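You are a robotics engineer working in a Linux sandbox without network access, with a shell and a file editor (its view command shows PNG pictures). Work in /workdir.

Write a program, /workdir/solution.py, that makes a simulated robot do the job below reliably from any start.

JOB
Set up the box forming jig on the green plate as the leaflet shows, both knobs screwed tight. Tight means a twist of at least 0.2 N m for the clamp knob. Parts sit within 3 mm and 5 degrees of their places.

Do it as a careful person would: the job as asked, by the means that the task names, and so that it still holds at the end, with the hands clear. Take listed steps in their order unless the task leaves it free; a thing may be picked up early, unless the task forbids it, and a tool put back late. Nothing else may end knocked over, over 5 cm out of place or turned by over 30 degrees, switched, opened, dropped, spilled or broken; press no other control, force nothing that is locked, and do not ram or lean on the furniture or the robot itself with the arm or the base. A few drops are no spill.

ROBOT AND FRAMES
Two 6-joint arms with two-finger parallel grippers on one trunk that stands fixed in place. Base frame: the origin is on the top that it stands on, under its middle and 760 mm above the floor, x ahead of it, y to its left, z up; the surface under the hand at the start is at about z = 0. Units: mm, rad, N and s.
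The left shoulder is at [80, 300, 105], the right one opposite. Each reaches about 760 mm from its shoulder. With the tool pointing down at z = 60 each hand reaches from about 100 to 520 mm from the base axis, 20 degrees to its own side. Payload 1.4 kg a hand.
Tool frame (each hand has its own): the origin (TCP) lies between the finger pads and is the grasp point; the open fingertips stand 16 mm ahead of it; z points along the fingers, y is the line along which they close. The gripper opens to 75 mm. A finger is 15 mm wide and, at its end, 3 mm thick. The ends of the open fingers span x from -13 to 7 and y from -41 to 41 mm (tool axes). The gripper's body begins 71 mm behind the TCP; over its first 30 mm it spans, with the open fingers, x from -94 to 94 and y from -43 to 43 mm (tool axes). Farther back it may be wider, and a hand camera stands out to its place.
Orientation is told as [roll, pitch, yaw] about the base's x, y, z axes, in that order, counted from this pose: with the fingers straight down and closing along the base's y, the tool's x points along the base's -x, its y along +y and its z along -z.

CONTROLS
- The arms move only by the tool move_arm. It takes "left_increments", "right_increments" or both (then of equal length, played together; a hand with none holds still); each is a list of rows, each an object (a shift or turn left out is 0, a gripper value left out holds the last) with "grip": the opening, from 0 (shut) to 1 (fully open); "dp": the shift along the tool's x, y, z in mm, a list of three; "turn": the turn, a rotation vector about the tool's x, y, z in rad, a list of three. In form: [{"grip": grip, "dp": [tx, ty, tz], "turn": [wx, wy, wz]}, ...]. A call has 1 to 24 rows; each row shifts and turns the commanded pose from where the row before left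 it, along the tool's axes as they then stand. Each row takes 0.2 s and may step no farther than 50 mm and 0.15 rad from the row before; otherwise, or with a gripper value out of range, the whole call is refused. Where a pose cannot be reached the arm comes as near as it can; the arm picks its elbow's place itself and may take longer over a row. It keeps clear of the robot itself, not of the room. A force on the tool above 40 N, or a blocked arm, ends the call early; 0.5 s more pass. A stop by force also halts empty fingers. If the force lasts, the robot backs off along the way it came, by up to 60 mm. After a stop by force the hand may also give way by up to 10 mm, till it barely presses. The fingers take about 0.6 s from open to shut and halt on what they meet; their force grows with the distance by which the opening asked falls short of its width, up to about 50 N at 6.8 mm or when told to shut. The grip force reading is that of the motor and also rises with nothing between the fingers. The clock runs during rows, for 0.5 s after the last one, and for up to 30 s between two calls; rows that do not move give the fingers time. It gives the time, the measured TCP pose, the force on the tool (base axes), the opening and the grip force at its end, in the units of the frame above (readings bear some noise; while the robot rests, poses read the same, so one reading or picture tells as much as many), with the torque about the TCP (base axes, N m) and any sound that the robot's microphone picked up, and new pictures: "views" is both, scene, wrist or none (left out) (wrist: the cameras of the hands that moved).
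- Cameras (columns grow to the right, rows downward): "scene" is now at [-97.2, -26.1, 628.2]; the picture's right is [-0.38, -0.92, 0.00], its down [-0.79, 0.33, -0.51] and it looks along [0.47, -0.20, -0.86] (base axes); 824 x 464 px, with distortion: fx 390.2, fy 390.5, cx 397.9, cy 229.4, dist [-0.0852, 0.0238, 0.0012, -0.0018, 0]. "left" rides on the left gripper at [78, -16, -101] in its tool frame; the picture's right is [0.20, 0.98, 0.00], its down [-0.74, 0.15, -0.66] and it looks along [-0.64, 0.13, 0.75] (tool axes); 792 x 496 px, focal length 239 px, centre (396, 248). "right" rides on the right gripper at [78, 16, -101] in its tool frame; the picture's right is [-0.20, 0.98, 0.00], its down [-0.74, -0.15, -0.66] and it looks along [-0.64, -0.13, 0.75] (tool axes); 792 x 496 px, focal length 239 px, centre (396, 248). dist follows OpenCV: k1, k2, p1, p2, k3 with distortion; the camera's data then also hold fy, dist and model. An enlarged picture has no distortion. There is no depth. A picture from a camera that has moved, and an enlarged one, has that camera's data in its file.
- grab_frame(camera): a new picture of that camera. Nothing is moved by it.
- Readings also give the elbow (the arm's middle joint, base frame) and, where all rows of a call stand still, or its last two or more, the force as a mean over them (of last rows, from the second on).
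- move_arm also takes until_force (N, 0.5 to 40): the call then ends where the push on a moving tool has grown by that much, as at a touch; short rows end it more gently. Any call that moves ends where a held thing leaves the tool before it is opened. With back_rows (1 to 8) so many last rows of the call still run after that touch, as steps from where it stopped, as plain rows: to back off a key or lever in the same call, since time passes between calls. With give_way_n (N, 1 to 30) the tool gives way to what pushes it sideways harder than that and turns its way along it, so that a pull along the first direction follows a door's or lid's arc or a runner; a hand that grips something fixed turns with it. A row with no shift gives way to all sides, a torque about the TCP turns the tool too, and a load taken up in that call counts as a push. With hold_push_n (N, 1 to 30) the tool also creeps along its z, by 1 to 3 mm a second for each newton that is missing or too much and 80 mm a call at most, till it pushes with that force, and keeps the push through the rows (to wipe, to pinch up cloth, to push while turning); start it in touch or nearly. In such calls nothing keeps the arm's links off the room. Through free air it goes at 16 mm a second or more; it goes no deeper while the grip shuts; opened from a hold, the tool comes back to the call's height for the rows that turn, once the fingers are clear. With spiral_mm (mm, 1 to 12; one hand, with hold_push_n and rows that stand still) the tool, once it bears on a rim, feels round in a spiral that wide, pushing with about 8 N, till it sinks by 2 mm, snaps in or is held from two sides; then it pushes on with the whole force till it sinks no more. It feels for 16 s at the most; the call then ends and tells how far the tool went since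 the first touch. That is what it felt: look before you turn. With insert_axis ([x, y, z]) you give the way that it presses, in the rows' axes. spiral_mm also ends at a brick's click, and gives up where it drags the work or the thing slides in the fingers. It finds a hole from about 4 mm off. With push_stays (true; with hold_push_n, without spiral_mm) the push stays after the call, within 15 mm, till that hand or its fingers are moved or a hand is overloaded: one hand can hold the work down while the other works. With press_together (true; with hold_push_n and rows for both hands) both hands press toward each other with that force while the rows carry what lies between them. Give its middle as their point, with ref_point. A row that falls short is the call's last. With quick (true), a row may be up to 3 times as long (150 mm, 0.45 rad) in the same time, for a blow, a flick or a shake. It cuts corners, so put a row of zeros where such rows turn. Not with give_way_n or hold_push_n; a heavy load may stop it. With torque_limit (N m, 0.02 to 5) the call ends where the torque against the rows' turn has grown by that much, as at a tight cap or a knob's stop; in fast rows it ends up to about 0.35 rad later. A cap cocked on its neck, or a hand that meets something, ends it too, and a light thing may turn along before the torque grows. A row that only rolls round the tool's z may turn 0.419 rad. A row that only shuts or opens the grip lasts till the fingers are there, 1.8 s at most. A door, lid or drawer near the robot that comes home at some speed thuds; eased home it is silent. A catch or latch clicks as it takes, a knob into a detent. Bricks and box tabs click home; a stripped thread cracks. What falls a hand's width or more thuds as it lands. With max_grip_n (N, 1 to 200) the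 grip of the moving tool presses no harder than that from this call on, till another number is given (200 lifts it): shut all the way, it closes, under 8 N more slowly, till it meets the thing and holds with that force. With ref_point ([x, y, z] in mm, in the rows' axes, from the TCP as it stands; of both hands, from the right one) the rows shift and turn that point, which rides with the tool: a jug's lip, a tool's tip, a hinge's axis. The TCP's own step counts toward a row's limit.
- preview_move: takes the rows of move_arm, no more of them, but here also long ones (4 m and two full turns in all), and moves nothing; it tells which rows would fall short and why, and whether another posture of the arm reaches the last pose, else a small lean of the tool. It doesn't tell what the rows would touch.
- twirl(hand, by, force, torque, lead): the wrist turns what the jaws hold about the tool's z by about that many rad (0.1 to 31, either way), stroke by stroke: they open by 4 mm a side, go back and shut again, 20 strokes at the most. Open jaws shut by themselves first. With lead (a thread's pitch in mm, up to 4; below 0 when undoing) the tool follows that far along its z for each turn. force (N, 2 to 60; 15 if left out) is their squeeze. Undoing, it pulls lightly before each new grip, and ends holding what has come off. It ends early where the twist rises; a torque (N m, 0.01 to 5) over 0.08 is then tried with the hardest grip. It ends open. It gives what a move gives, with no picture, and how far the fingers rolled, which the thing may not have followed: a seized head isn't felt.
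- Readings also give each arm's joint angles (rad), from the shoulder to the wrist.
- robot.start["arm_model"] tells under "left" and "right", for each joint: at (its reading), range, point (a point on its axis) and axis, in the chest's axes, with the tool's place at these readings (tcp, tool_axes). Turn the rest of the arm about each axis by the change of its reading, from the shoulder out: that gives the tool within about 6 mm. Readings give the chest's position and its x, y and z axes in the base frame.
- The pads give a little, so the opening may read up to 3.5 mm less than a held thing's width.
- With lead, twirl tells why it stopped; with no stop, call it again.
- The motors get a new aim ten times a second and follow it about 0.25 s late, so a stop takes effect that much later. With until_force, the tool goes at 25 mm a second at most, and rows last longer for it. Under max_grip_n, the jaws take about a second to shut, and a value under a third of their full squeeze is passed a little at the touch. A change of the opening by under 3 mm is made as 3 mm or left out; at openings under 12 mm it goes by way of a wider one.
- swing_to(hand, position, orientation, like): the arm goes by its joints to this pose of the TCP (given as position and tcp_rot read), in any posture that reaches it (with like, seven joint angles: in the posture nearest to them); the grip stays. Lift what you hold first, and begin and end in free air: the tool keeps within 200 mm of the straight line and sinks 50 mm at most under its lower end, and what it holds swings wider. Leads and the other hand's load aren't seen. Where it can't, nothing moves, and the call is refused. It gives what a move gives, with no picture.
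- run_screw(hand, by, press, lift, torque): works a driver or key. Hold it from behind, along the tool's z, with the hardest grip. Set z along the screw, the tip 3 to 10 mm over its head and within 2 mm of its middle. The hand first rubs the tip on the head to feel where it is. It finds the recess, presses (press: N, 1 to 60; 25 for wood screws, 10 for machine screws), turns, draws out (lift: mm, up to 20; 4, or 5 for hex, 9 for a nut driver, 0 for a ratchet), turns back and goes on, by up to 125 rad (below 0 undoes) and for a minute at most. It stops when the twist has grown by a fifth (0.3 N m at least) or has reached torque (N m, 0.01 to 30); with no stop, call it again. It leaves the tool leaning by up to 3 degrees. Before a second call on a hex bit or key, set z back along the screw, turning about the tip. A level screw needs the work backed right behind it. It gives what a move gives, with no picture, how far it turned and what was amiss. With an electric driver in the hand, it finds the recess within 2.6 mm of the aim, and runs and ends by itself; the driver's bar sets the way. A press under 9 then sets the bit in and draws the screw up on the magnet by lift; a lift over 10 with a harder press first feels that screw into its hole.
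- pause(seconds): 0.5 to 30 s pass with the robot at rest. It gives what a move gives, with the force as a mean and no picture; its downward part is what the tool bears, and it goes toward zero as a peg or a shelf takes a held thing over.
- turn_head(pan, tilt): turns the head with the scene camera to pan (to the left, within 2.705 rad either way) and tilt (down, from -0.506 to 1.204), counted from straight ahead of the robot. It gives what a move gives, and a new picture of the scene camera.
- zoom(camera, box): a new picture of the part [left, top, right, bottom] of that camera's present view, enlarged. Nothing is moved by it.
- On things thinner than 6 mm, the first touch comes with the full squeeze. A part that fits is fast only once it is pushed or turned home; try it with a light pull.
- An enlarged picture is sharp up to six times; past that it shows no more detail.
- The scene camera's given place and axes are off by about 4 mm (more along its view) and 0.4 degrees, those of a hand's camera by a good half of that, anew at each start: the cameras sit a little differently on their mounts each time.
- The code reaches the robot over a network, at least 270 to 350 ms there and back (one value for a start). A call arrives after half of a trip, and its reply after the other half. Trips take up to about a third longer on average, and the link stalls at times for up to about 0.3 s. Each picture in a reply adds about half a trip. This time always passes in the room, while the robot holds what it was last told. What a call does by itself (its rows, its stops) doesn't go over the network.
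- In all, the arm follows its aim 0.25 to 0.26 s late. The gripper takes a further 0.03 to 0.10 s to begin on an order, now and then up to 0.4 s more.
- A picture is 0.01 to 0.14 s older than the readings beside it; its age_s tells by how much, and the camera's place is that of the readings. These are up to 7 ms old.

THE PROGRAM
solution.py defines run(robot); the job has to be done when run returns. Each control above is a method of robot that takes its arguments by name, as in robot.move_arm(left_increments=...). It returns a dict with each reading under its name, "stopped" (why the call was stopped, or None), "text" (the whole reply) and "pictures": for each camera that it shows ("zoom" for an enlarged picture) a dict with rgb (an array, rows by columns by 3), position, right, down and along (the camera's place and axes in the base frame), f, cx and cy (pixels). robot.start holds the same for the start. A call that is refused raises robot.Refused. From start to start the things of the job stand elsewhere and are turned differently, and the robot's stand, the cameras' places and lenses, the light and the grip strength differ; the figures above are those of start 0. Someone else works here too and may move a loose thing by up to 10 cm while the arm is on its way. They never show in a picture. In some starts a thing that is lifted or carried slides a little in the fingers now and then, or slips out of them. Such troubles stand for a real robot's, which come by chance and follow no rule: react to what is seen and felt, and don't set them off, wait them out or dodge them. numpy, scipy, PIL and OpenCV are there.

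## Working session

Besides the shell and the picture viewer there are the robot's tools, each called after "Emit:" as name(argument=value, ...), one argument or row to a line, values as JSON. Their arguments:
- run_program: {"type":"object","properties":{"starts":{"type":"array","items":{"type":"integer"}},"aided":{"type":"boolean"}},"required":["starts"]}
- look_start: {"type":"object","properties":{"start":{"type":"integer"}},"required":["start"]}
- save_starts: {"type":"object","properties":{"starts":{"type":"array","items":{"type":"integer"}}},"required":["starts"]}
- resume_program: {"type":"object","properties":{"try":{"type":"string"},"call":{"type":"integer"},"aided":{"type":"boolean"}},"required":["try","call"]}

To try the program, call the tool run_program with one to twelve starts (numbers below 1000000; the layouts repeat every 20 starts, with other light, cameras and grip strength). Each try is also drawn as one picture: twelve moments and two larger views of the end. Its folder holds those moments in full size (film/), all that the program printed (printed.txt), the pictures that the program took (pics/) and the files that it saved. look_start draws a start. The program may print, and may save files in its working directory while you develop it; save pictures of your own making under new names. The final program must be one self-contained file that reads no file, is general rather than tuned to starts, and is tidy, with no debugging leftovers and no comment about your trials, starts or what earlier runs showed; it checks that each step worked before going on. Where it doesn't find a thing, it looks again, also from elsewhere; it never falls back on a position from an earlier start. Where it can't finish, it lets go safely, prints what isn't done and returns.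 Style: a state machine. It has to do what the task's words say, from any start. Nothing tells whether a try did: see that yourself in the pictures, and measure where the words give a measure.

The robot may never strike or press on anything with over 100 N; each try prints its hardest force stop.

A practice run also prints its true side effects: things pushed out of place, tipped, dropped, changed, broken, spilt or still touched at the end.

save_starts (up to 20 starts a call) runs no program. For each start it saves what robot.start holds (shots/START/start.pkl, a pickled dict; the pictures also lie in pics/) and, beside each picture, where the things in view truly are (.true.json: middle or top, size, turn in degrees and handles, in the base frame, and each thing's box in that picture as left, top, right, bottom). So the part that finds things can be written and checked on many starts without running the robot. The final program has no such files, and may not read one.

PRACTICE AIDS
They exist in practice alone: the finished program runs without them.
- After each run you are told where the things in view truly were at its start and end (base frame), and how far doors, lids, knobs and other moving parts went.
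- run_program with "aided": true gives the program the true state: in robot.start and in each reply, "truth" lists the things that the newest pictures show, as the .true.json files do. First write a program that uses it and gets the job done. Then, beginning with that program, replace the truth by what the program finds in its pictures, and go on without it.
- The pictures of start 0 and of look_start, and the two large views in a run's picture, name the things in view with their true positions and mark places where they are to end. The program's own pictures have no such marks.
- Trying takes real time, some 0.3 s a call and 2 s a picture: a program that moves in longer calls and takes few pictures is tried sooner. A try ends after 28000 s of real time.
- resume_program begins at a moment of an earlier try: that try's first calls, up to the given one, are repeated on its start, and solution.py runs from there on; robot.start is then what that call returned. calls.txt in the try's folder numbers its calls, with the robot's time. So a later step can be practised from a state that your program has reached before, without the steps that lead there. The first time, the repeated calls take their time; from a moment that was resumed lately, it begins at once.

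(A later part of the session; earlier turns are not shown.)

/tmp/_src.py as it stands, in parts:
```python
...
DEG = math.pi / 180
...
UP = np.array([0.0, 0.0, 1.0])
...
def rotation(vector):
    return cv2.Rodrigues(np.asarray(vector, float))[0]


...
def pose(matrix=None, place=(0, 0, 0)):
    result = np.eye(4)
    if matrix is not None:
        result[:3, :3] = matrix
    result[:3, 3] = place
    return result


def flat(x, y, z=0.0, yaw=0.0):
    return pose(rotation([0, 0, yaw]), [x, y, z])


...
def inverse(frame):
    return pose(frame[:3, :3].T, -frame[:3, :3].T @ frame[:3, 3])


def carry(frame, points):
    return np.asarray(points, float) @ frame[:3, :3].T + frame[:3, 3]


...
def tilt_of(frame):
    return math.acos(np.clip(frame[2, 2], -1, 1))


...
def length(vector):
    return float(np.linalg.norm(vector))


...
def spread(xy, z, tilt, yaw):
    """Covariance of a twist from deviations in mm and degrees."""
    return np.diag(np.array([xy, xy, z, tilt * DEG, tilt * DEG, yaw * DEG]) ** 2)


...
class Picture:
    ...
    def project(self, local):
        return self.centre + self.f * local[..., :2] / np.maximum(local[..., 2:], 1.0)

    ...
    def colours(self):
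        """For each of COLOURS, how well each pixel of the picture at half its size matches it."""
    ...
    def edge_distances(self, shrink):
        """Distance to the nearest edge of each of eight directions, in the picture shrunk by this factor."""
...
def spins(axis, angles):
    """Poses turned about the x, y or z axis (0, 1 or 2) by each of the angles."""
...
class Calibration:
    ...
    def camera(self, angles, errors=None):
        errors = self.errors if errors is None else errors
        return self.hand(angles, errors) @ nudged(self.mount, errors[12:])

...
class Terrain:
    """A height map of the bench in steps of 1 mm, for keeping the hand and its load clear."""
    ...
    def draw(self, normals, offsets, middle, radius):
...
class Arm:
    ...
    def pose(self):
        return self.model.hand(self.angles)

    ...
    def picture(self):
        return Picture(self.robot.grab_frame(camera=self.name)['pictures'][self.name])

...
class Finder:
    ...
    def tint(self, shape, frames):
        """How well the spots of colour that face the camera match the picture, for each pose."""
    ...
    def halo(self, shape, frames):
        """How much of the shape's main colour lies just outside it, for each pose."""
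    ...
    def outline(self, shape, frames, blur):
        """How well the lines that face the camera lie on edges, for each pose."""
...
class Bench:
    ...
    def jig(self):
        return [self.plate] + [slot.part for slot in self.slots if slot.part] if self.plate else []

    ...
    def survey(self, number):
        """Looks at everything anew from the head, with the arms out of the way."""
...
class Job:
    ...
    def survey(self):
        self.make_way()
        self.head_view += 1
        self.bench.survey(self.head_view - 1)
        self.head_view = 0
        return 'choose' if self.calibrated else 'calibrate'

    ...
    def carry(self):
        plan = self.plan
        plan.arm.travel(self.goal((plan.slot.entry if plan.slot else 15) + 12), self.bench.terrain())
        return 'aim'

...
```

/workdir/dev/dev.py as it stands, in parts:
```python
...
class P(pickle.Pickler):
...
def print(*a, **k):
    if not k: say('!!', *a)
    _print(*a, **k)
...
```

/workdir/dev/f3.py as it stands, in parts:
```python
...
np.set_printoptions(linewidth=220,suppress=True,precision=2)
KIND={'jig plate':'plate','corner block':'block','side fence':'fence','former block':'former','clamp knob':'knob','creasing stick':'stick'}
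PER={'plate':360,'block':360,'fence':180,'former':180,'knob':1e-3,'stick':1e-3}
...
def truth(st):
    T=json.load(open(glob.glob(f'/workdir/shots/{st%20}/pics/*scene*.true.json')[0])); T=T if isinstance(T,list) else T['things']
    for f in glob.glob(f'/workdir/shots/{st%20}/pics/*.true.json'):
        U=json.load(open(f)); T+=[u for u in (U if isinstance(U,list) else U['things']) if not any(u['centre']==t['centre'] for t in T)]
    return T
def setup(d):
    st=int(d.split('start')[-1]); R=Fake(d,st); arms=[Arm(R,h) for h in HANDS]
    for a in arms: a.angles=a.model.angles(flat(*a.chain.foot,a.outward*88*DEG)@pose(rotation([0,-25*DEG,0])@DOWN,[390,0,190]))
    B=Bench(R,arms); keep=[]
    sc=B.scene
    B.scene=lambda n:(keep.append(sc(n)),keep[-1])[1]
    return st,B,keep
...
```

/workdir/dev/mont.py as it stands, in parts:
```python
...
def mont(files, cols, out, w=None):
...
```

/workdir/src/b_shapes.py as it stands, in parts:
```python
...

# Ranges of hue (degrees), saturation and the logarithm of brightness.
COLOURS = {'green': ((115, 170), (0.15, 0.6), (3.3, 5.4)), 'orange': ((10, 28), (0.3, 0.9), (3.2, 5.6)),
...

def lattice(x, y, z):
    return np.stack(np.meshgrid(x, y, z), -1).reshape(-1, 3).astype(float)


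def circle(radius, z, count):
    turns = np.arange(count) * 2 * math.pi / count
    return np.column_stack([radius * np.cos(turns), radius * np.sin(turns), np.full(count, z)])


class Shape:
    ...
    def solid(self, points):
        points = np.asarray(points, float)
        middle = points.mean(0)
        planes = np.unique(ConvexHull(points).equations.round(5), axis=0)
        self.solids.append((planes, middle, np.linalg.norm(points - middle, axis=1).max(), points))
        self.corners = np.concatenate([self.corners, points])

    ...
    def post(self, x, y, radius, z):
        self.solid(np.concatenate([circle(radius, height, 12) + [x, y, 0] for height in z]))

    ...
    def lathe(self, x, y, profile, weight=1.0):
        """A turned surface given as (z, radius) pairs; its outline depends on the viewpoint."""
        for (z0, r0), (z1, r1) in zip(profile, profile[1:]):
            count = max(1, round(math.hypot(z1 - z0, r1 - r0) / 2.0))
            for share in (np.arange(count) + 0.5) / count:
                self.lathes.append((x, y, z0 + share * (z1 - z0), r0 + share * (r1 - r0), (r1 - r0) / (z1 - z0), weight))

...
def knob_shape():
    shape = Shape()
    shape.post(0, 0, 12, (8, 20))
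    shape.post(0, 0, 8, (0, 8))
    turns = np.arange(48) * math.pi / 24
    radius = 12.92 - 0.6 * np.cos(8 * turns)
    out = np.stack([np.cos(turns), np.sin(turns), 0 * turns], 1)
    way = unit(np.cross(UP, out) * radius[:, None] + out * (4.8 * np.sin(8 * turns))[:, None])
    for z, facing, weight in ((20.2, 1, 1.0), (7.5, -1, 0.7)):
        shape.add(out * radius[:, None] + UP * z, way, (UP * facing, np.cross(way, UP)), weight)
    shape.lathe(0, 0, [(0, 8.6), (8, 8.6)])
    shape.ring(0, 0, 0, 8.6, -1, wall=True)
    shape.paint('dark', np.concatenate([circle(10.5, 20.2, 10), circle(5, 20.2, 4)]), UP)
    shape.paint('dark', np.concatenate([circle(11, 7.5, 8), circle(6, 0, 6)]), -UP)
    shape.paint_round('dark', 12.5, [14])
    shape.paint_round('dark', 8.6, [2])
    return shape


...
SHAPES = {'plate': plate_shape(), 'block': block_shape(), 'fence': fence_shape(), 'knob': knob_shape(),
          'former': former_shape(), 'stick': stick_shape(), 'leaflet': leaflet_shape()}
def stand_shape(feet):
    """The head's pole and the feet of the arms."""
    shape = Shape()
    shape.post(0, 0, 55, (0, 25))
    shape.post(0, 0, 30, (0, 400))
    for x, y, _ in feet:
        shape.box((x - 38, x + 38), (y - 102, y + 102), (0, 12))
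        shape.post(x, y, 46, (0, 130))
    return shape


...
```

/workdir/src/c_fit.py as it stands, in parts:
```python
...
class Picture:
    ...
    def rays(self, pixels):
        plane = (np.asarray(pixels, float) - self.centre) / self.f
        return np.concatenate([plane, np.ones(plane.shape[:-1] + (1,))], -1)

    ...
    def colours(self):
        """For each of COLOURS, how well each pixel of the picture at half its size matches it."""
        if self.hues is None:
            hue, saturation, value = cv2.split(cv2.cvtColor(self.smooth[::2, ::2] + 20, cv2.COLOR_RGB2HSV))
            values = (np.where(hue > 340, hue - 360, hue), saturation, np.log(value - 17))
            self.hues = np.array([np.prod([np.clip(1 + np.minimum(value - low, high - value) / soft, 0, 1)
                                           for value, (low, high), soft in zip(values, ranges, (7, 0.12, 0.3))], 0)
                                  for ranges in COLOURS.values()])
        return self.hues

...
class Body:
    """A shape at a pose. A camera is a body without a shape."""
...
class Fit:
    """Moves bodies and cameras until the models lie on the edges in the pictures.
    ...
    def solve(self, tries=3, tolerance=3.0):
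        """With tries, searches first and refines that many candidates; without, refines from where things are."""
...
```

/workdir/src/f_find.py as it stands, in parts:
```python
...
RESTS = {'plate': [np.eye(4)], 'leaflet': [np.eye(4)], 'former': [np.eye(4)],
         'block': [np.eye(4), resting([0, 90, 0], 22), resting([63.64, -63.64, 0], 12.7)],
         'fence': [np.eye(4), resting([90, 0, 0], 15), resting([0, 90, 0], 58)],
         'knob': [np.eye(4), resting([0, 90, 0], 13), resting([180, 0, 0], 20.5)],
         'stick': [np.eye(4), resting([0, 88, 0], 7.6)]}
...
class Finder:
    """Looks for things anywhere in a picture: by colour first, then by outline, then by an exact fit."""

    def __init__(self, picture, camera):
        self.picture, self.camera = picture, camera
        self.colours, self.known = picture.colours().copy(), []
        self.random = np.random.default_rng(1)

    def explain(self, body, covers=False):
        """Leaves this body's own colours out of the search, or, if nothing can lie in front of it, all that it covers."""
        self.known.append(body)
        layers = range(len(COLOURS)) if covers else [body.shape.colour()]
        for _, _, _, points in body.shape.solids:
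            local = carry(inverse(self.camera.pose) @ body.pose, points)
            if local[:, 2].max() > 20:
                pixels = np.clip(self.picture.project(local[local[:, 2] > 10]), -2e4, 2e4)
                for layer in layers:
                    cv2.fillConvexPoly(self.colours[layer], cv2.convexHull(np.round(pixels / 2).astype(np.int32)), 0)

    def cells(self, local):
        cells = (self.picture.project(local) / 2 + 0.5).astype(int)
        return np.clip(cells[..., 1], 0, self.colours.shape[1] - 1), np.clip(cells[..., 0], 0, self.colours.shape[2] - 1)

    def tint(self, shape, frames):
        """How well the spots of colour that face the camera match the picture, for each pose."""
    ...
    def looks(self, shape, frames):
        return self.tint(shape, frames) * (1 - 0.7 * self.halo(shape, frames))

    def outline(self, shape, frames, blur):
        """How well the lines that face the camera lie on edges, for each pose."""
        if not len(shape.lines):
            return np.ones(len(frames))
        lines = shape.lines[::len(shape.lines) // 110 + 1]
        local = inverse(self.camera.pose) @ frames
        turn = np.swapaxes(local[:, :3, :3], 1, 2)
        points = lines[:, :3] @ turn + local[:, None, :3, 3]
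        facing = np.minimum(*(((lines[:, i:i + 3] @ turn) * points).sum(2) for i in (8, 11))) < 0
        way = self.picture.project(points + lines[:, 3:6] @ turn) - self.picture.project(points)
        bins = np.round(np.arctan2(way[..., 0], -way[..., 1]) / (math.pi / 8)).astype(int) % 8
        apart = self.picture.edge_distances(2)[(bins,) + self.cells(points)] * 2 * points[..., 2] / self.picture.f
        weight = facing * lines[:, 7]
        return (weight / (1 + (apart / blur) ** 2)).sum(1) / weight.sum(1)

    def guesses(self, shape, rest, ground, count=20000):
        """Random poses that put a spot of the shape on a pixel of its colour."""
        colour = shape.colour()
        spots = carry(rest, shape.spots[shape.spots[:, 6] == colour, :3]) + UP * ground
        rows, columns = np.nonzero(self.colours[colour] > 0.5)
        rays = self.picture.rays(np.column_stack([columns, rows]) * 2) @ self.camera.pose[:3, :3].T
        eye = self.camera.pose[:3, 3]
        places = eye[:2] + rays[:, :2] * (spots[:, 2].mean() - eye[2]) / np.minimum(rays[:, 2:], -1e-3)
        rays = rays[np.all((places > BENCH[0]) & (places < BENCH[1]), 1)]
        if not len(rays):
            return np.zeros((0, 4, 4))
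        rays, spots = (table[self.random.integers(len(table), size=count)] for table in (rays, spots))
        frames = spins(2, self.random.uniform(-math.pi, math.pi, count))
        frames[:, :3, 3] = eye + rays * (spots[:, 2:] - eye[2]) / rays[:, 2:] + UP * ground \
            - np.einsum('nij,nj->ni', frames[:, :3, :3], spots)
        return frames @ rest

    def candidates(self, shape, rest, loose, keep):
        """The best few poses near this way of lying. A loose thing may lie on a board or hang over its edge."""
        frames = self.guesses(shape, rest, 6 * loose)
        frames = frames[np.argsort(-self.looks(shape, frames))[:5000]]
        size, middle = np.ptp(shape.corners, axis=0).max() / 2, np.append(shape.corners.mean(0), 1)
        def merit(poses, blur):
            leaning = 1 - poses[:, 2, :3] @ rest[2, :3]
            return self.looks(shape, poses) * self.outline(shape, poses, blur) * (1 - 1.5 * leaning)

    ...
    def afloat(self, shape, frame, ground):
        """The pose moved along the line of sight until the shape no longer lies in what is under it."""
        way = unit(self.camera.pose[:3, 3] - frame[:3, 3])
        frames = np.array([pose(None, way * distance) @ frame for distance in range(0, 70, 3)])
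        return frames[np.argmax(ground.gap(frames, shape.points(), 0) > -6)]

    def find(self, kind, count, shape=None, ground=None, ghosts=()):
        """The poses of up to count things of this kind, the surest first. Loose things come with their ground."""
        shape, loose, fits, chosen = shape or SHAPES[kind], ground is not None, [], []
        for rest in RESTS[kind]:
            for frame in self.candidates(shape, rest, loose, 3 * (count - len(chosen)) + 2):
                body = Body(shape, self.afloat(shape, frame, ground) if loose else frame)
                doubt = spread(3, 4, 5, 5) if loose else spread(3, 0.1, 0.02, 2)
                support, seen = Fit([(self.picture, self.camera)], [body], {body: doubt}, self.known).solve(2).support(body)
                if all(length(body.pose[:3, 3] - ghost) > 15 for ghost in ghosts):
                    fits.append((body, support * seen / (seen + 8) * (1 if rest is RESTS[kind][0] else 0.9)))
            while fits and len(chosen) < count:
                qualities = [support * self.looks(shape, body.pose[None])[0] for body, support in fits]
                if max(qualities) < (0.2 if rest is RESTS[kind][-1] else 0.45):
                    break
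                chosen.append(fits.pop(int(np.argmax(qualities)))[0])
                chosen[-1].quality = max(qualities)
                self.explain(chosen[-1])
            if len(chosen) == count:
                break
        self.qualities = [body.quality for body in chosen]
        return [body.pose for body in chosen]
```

View /workdir/out/a.png

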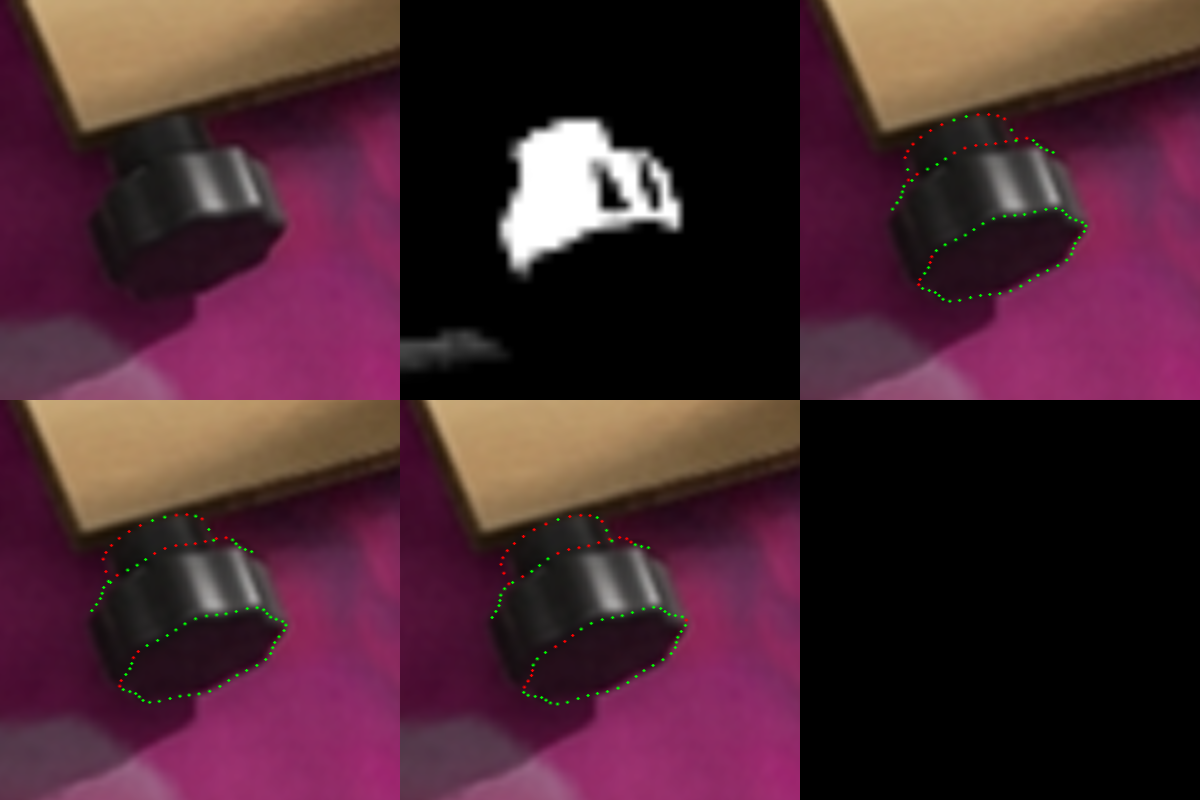

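```bash
cd /workdir; python - <<'E'
p='src/b_shapes.py'; s=open(p).read()
a=s.index('# Ranges of hue'); b=s.index('def lattice')
s=s[:a]+'''# For each colour, one or more ranges of hue (degrees), saturation and the logarithm of brightness.
ANY = (-180, 540)
COLOURS = {'green': [((115, 170), (0.15, 0.6), (3.3, 5.4))],
           'orange': [((10, 28), (0.3, 0.9), (3.2, 5.6))],
           'blue': [((190, 222), (0.15, 0.55), (4.7, 5.6))],
           'red': [((-9, 9), (0.4, 1), (3.7, 5.6))],
           'yellow': [((35, 56), (0.5, 1), (3.5, 5.6))],
           'bright': [(ANY, (0, 0.13), (4.6, 5.6))],
           'paper': [(ANY, (0, 0.2), (4.85, 5.6))],
           'dark': [(ANY, (0, 0.17), (0, 4.5)), (ANY, (0, 0.36), (0, 3.8))],
           'hole': [(ANY, (0, 1), (0, 4.2))]}


'''+s[b:]
s=s.replace("""    shape.lathe(0, 0, [(0, 8.6), (8, 8.6)])
""","""    shape.lathe(0, 0, [(0, 8.6), (8, 8.6)])
    shape.lathe(0, 0, [(9, 13.2), (19, 13.2)], 0.6)
""")
open(p,'w').write(s)
p='src/c_fit.py'; s=open(p).read()
a=s.index("            self.hues = np.array([np.prod"); b=s.index("        return self.hues")
s=s[:a]+'''
            def match(ranges):
                return np.prod([np.clip(1 + np.minimum(value - low, high - value) / soft, 0, 1)
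                                for value, (low, high), soft in zip(values, ranges, (7, 0.12, 0.3))], 0)

            self.hues = np.array([np.max([match(ranges) for ranges in colour], 0) for colour in COLOURS.values()])
'''+s[b:]
open(p,'w').write(s)
p='src/f_find.py'; s=open(p).read()
s=s.replace("return (weight / (1 + (apart / blur) ** 2)).sum(1) / weight.sum(1)","return (weight / (1 + (apart / blur) ** 2)).sum(1) / (weight.sum(1) + 1e-6)")
s=s.replace('''    def guesses(self, shape, rest, ground, count=20000):
        """Random poses that put a spot of the shape on a pixel of its colour."""
        colour = shape.colour()
        spots = carry(rest, shape.spots[shape.spots[:, 6] == colour, :3]) + UP * ground
''','''    def guesses(self, shape, rest, ground, lean, count=20000):
        """Random poses that put a spot of the shape on a pixel of its colour."""
        colour = shape.colour()
        spots = carry(rest, shape.spots[shape.spots[:, 6] == colour, :3]) + UP * ground
''')
s=s.replace('''        frames = spins(2, self.random.uniform(-math.pi, math.pi, count))
        frames[:, :3, 3] = eye + rays * (spots[:, 2:] - eye[2]) / rays[:, 2:] + UP * ground \\
            - np.einsum('nij,nj->ni', frames[:, :3, :3], spots)
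        return frames @ rest

    def candidates(self, shape, rest, loose, keep):
        """The best few poses near this way of lying. A loose thing may lie on a board or hang over its edge."""
        frames = self.guesses(shape, rest, 6 * loose)
''','''        yaws, leans = self.random.uniform(-math.pi, math.pi, count), self.random.normal(0, lean, (2, count))
        frames = spins(0, leans[0]) @ spins(1, leans[1]) @ spins(2, yaws)
        frames[:, :3, 3] = eye + rays * (spots[:, 2:] - eye[2]) / rays[:, 2:] \\
            - np.einsum('nij,nj->ni', frames[:, :3, :3], spots - UP * ground)
        return frames @ rest

    def candidates(self, shape, rest, loose, lean, keep):
        """The best few poses near this way of lying. A loose thing may lie on a board or hang over its edge."""
        frames = self.guesses(shape, rest, 6 * loose, lean * loose)
''')
s=s.replace("(1 - 1.5 * leaning)","(1 - 0.8 * leaning)")
a=s.index("    def find(self")
s=s[:a]+'''    def quality(self, body, support):
        return support * math.sqrt(self.looks(body.shape, body.pose[None])[0])

    def find(self, kind, count, shape=None, ground=None, ghosts=()):
        """The poses of up to count things of this kind, the surest first. Loose things come with their ground."""
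        shape, loose, fits, chosen = shape or SHAPES[kind], ground is not None, [], []
        attempts = [(rest, lean * DEG) for leans in ((0, 11), (16,)) for rest in RESTS[kind] for lean in leans]
        for number, (rest, lean) in enumerate(attempts, 1):
            for frame in self.candidates(shape, rest, loose, lean, 3 * (count - len(chosen)) + 2):
                body = Body(shape, self.afloat(shape, frame, ground) if loose else frame)
                doubt = spread(3, 4, 5, 8) if loose else spread(5, 0.1, 0.02, 2)
                fit = Fit([(self.picture, self.camera)], [body], {body: doubt}, self.known)
                support, seen = fit.solve(2).support(body)
                if all(length(body.pose[:3, 3] - ghost) > 15 for ghost in ghosts):
                    fits.append((body, support * seen / (seen + 6)))
            while fits and len(chosen) < count:
                qualities = [self.quality(*fit) for fit in fits]
                if max(qualities) < (self.SURE if number < len(attempts) else self.LIKELY):
                    break
                chosen.append(fits.pop(int(np.argmax(qualities)))[0])
                chosen[-1].quality = max(qualities)
                self.explain(chosen[-1])
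            if len(chosen) == count:
                break
        self.qualities = [body.quality for body in chosen]
        self.rejected = sorted(self.quality(*fit) for fit in fits)[-1:]
        return [body.pose for body in chosen]
'''
s=s.replace('''then by an exact fit."""

''','''then by an exact fit."""
    SURE, LIKELY = 0.6, 0.4

''')
open(p,'w').write(s)
E
cat >> dev/f3.py <<'E'
def falses(d):
    st,B,keep=setup(d); B.survey(0); F=keep[0]; g=Terrain(B.jig(),floor=0); out=[]
    F.LIKELY=0
    for kind in ('former','stick','block','fence','knob'):
        t=time.time(); r=F.find(kind,1,None,g); out.append('%s %.2f %s t%.0f %.0fs'%(kind,F.qualities[0],r[0][:3,3].round(),tilt_of(r[0])/DEG,time.time()-t) if r else kind+' none')
    print('  false',st,*out,flush=True)
E
python dev/f3.py 005 006 016 2>&1 | cut -c1-400; cd dev; python -c "
from f3 import *
for d in ('005_start23','006_start30','016_start1'): falses('/workdir/runs/'+d)"
```

```text
23 15s leaflet [(([419.,  20.]), 0)] PL1.00 BL.75.71.71.67 FE.78.51 FO.75 KN.74.74 ST.70!![  7. -10.  -6.] y-0 t10/0 
28 21s leaflet [(([ 416., -124.]), 0)] PL1.00 BL MISSING.71.69.68 FE.78.53!![-272.   97.    7.] y6 t105/0  FO.66 KN.74.68 ST.64!![ 2. -3. -6.] y0 t0/0 
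20 15s leaflet [(([434.,  22.]), 0)] PL1.00 BL.73.73.72.71 FE.78.66 FO.69 KN.73.71 ST.66
24 16s leaflet [(([420.,  18.]), 0)] PL1.00 BL.74.74.73.71 FE.76.52!![-136. -185.   52.] y83 t76/0  FO.66 KN.74.72 ST.68
30 21s leaflet [(([417., -76.]), 0)] PL1.00 BL MISSING.78.70.73 FE.78.53!![-11.  92.  39.] y-80 t54/0  FO.70 KN.71.66!![ -1. -52.  -3.] y0 t0/0  ST.65
33 21s leaflet [(([429., -78.]), 0)] PL1.00 BL.76.71.69.42!![  15. -480.    0.] y-158 t114/14  FE.80.63!![-7.  1.  6.] y-1 t2/0  FO.70 KN.75.71!![  1. -51.  -1.] y-0 t0/0  ST.72!![ 7. -7. -6.] y0 t10/0 
37 16s leaflet [(([433.,  24.]), 0)] PL1.00 BL.69.71.69.68 FE.79.67 FO.71 KN.72.49!![-2.  6.  7.] y-0 t90/90  ST.61
1 11s leaflet [(([426.,  18.]), 0)] PL1.00 BL.75.73.70.65 FE.77.69 FO.77 KN.74.71 ST.60!![-3. -6. -7.] y0 t0/0 
  false 23 former 0.48 [ 339. -361.    1.] t1 3s stick 0.57 [136. -64.  28.] t18 4s block 0.33 [ 213. -335.   26.] t114 7s fence 0.49 [ 40. 136.  56.] t74 6s knob 0.36 [167. 184.  16.] t69 7s
  false 30 former 0.36 [ 316. -472.   52.] t38 3s stick 0.62 [ 362. -103.   30.] t34 4s block 0.37 [ 212. -409.   23.] t114 8s fence 0.49 [ 91. 133.  25.] t104 7s knob 0.40 [356. 178.  22.] t108 8s
  false 1 former 0.49 [ 358. -365.    3.] t1 2s stick 0.61 [ 280. -179.   30.] t31 4s block 0.37 [ 176. -341.   20.] t67 8s fence 0.54 [566. 290.  30.] t99 7s knob 0.38 [161. 182.  22.] t66 8s
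```

```bash
cd /workdir; cat > dev/f5.py <<'E'
from f3 import *
ims=[]
for d in ('005_start28','006_start30','006_start33'):
    st,B,keep=setup('/workdir/runs/'+d); B.survey(0); F=keep[0]; P=F.picture
    T=[t for t in truth(st) if t['name']=='corner block' and all(length(carry(p.pose,[0,0,15])-t['centre'])>15 for p in B.loose)]
    t=T[0]; print(t)
    c=P.project(carry(inverse(F.camera.pose),t['centre'])).round().astype(int); r=60
    ims.append(cv2.resize(P.rgb[c[1]-r:c[1]+r,c[0]-r:c[0]+r,::-1],(360,360),interpolation=cv2.INTER_CUBIC))
    ims.append(cv2.resize(cv2.cvtColor((F.colours[1][(c[1]-r)//2:(c[1]+r)//2,(c[0]-r)//2:(c[0]+r)//2]*255).astype(np.uint8),cv2.COLOR_GRAY2BGR),(360,360)))
    sh=SHAPES['block']; R=[]
    for a in range(0,360,30):
        turn=rotation(np.array([math.cos(a*DEG),math.sin(a*DEG),0])*t['tilt']*DEG)@rotation([0,0,t['yaw']*DEG])
        b=Body(sh,pose(turn,t['centre'])@flat(0,0,-15)); f=Fit([(P,F.camera)],[b],{b:spread(3,3,6,6)}).solve(3); R.append((f.support()[0],b,f))
    s,b,f=max(R,key=lambda r:r[0]); fr=b.pose[None]
    print(np.round(f.support(),2),'tint',F.tint(sh,fr),'halo',F.halo(sh,fr),'outline',F.outline(sh,fr,2),F.outline(sh,fr,4),tilt_of(b.pose)/DEG)
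    ims.append(draw(f,3)[0][(c[1]-r)*3:(c[1]+r)*3,(c[0]-r)*3:(c[0]+r)*3])
    ims.append(cv2.resize(cv2.cvtColor(((P.edge_distances(2).min(0)[(c[1]-r)//2:(c[1]+r)//2,(c[0]-r)//2:(c[0]+r)//2]==0)*255).astype(np.uint8),cv2.COLOR_GRAY2BGR),(360,360)))
mont(ims,4,'/workdir/out/a.png')
E
cd dev; python f5.py
```

```text
{'name': 'corner block', 'centre': [182.0, 74.0, 21.0], 'size': [44.0, 44.0, 30.0], 'yaw': -100.0, 'tilt': 14, 'foot_top_z': [0.0, 42.0], 'box': [266, 304, 297, 333]}
[  0.8 142.1] tint [0.05] halo [0.01] outline [0.71] [0.86] 14.797621194662376
{'name': 'corner block', 'centre': [187.0, 28.0, 22.0], 'size': [44.0, 44.0, 30.0], 'yaw': 90.0, 'tilt': 22, 'foot_top_z': [0.0, 44.0], 'box': [285, 281, 321, 312]}
[ 0.77 92.  ] tint [0.] halo [0.] outline [0.72] [0.83] 22.49749356127078
{'name': 'corner block', 'centre': [185.0, 54.0, 22.0], 'size': [44.0, 44.0, 30.0], 'yaw': 61.0, 'tilt': 14, 'foot_top_z': [0.0, 43.0], 'box': [275, 269, 306, 300]}
[  0.8 126.6] tint [0.] halo [0.] outline [0.77] [0.87] 13.971609650385851
```

View /workdir/out/a.png

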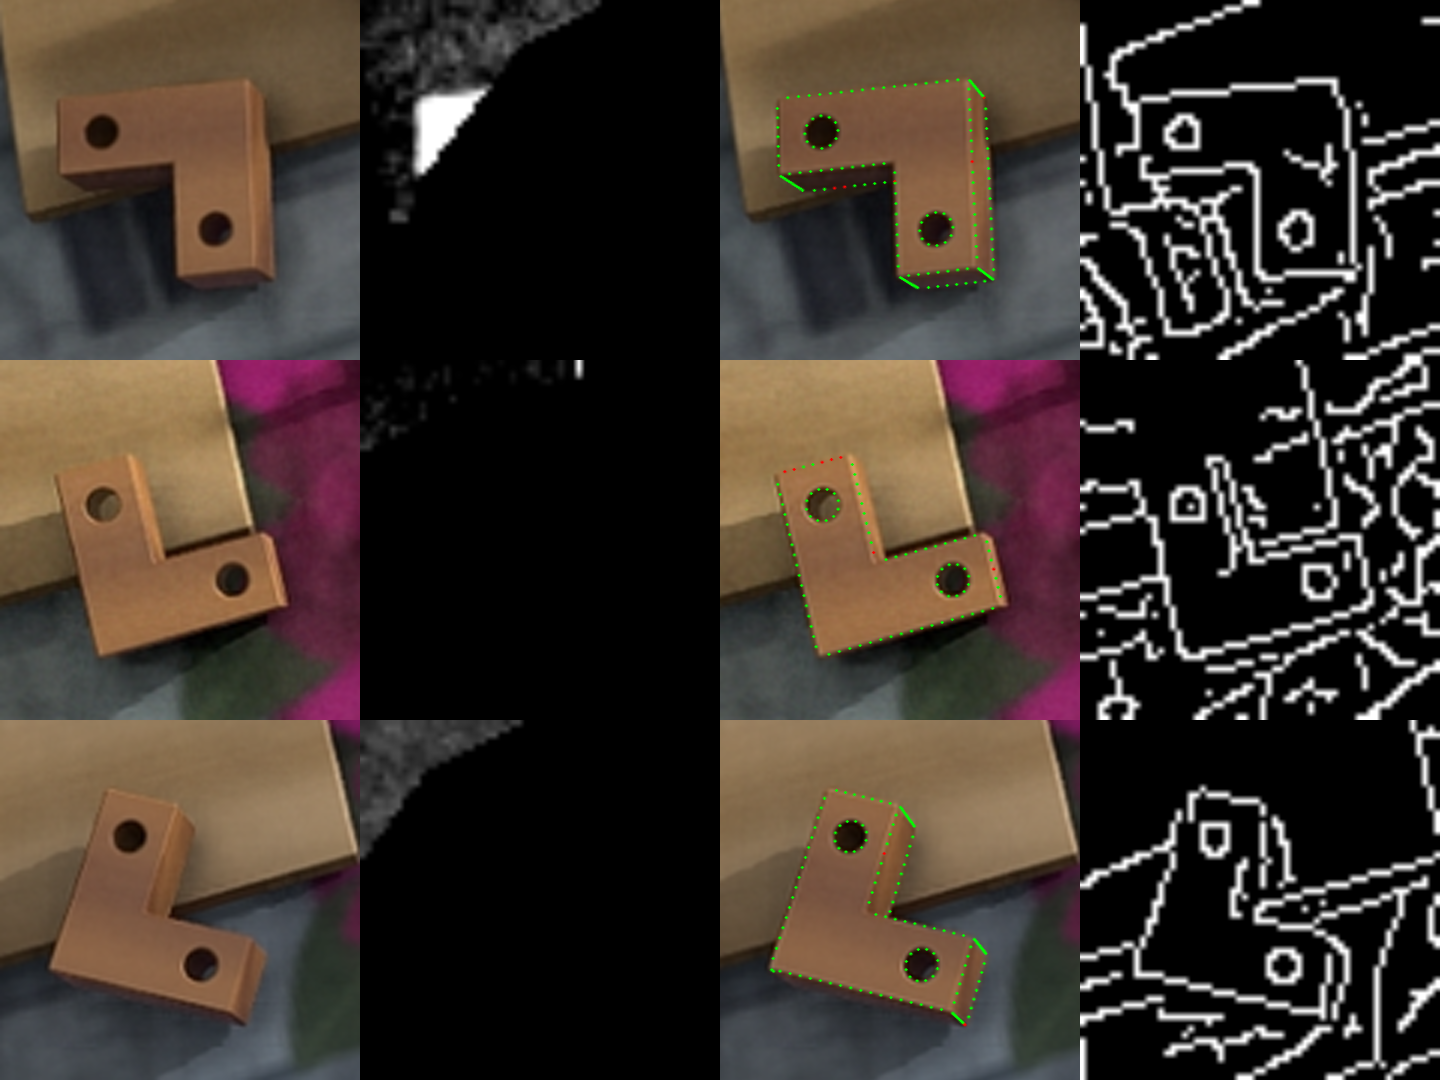

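```bash
cd /workdir; python - <<'E'
p='src/b_shapes.py'; s=open(p).read()
s=s.replace("    shape.post(0, 0, 30, (0, 400))\n","    shape.solid([*circle(30, 0, 12), *circle(30, 300, 12) - [100, 0, 0]])\n")
open(p,'w').write(s)
p='src/f_find.py'; s=open(p).read()
a=s.index("    def explain(self"); b=s.index("    def cells(self")
s=s[:a]+'''    def explain(self, body, covers=False):
        """Leaves a body's own colours out of the search, or all that it covers above the height of a part."""
        self.known.append(body)
        spots = body.shape.spots
        for planes, _, _, points in body.shape.solids:
            own = spots[(spots[:, :3] @ planes[:, :3].T + planes[:, 3]).max(1) < 1.5, 6]
            if covers and len(own):
                points = np.maximum(points, [-np.inf, -np.inf, 45])
            local = carry(inverse(self.camera.pose) @ body.pose, points)
            if local[:, 2].max() > 20:
                pixels = np.clip(self.picture.project(local[local[:, 2] > 10]), -2e4, 2e4)
                hull = cv2.convexHull(np.round(pixels / 2).astype(np.int32))
                for layer in range(len(COLOURS)) if covers else np.unique(own).astype(int):
                    cv2.fillConvexPoly(self.colours[layer], hull, 0)

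'''+s[b:]
s=s.replace("if loose else spread(5, 0.1, 0.02, 2)","if loose else spread(10, 0.1, 0.02, 2)")
s=s.replace("fit.solve(2).support(body)","fit.solve(2 if loose else 5).support(body)")
open(p,'w').write(s)
E
python dev/f3.py 005 006 016 2>&1 | cut -c1-400; cd dev; python -c "
from f3 import *
for d in ('005_start23','006_start30','016_start1'): falses('/workdir/runs/'+d)"
```

```text
23 11s leaflet [(([418.,  20.]), 0)] PL1.00 BL.75.71.70.67 FE.78.69 FO.75 KN.74.74 ST.69!![ 5. -8. -7.] y-0 t0/0 
28 12s leaflet [(([ 416., -130.]), 0)] PL1.00 BL.74.71.69.71 FE.78.68 FO.69!![ 4. -0. -6.] y-0 t1/1  KN.74.69 ST.66!![ 5. -7. -7.] y-0 t12/0 
20 19s leaflet [(([423.,  19.]), 0)] PL1.00 BL.73.73.73.71 FE.78.69 FO.69 KN.73.72 ST.66
24 13s leaflet [(([419.,  18.]), 0)] PL1.00 BL.74.74.73.71 FE.76.70 FO.66 KN.74.72 ST.67
30 14s leaflet [(([417., -76.]), 0)] PL1.00 BL.78.70.72.70 FE.79.67 FO.70 KN.71.66!![ -1. -52.  -2.] y0 t0/0  ST.67!![ 4. -7. -6.] y-0 t13/0 
33 18s leaflet [(([429., -78.]), 0)] PL1.00 BL.76.71.71.69 FE.80.68 FO.70 KN.75.72!![  2. -52.  -2.] y0 t0/0  ST.69
37 17s leaflet [(([420.,  19.]), 0)] PL1.00 BL.69.71.68.68 FE.79.70 FO.71 KN.72.50!![-2.  6.  7.] y-0 t90/90  ST.61
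1 14s leaflet [(([426.,  18.]), 0)] PL1.00 BL.75.74.70.65 FE.77.76 FO.77 KN.73.72 ST.58
  false 23 former 0.16 [606. 234.   4.] t10 3s stick 0.57 [ 282. -422.   -0.] t44 4s block 0.26 [ 314. -653.   12.] t45 7s fence 0.56 [ 414. -135.   18.] t65 6s knob 0.40 [172. 221.  15.] t70 7s
  false 30 former 0.31 [ 287. -449.   69.] t47 2s stick 0.30 [325. 134.  28.] t98 4s block 0.39 [ 208. -391.   31.] t114 8s fence 0.60 [ 407. -223.   24.] t65 3s knob 0.35 [170. 128.  21.] t79 8s
  false 1 former 0.08 [ 355. -479.  -15.] t45 1s stick 0.46 [ 273. -416.   -3.] t43 5s block 0.35 [ 178. -341.   24.] t68 9s fence 0.52 [ 406. -131.   21.] t66 7s knob 0.34 [ 273. -441.    5.] t13 8s
```

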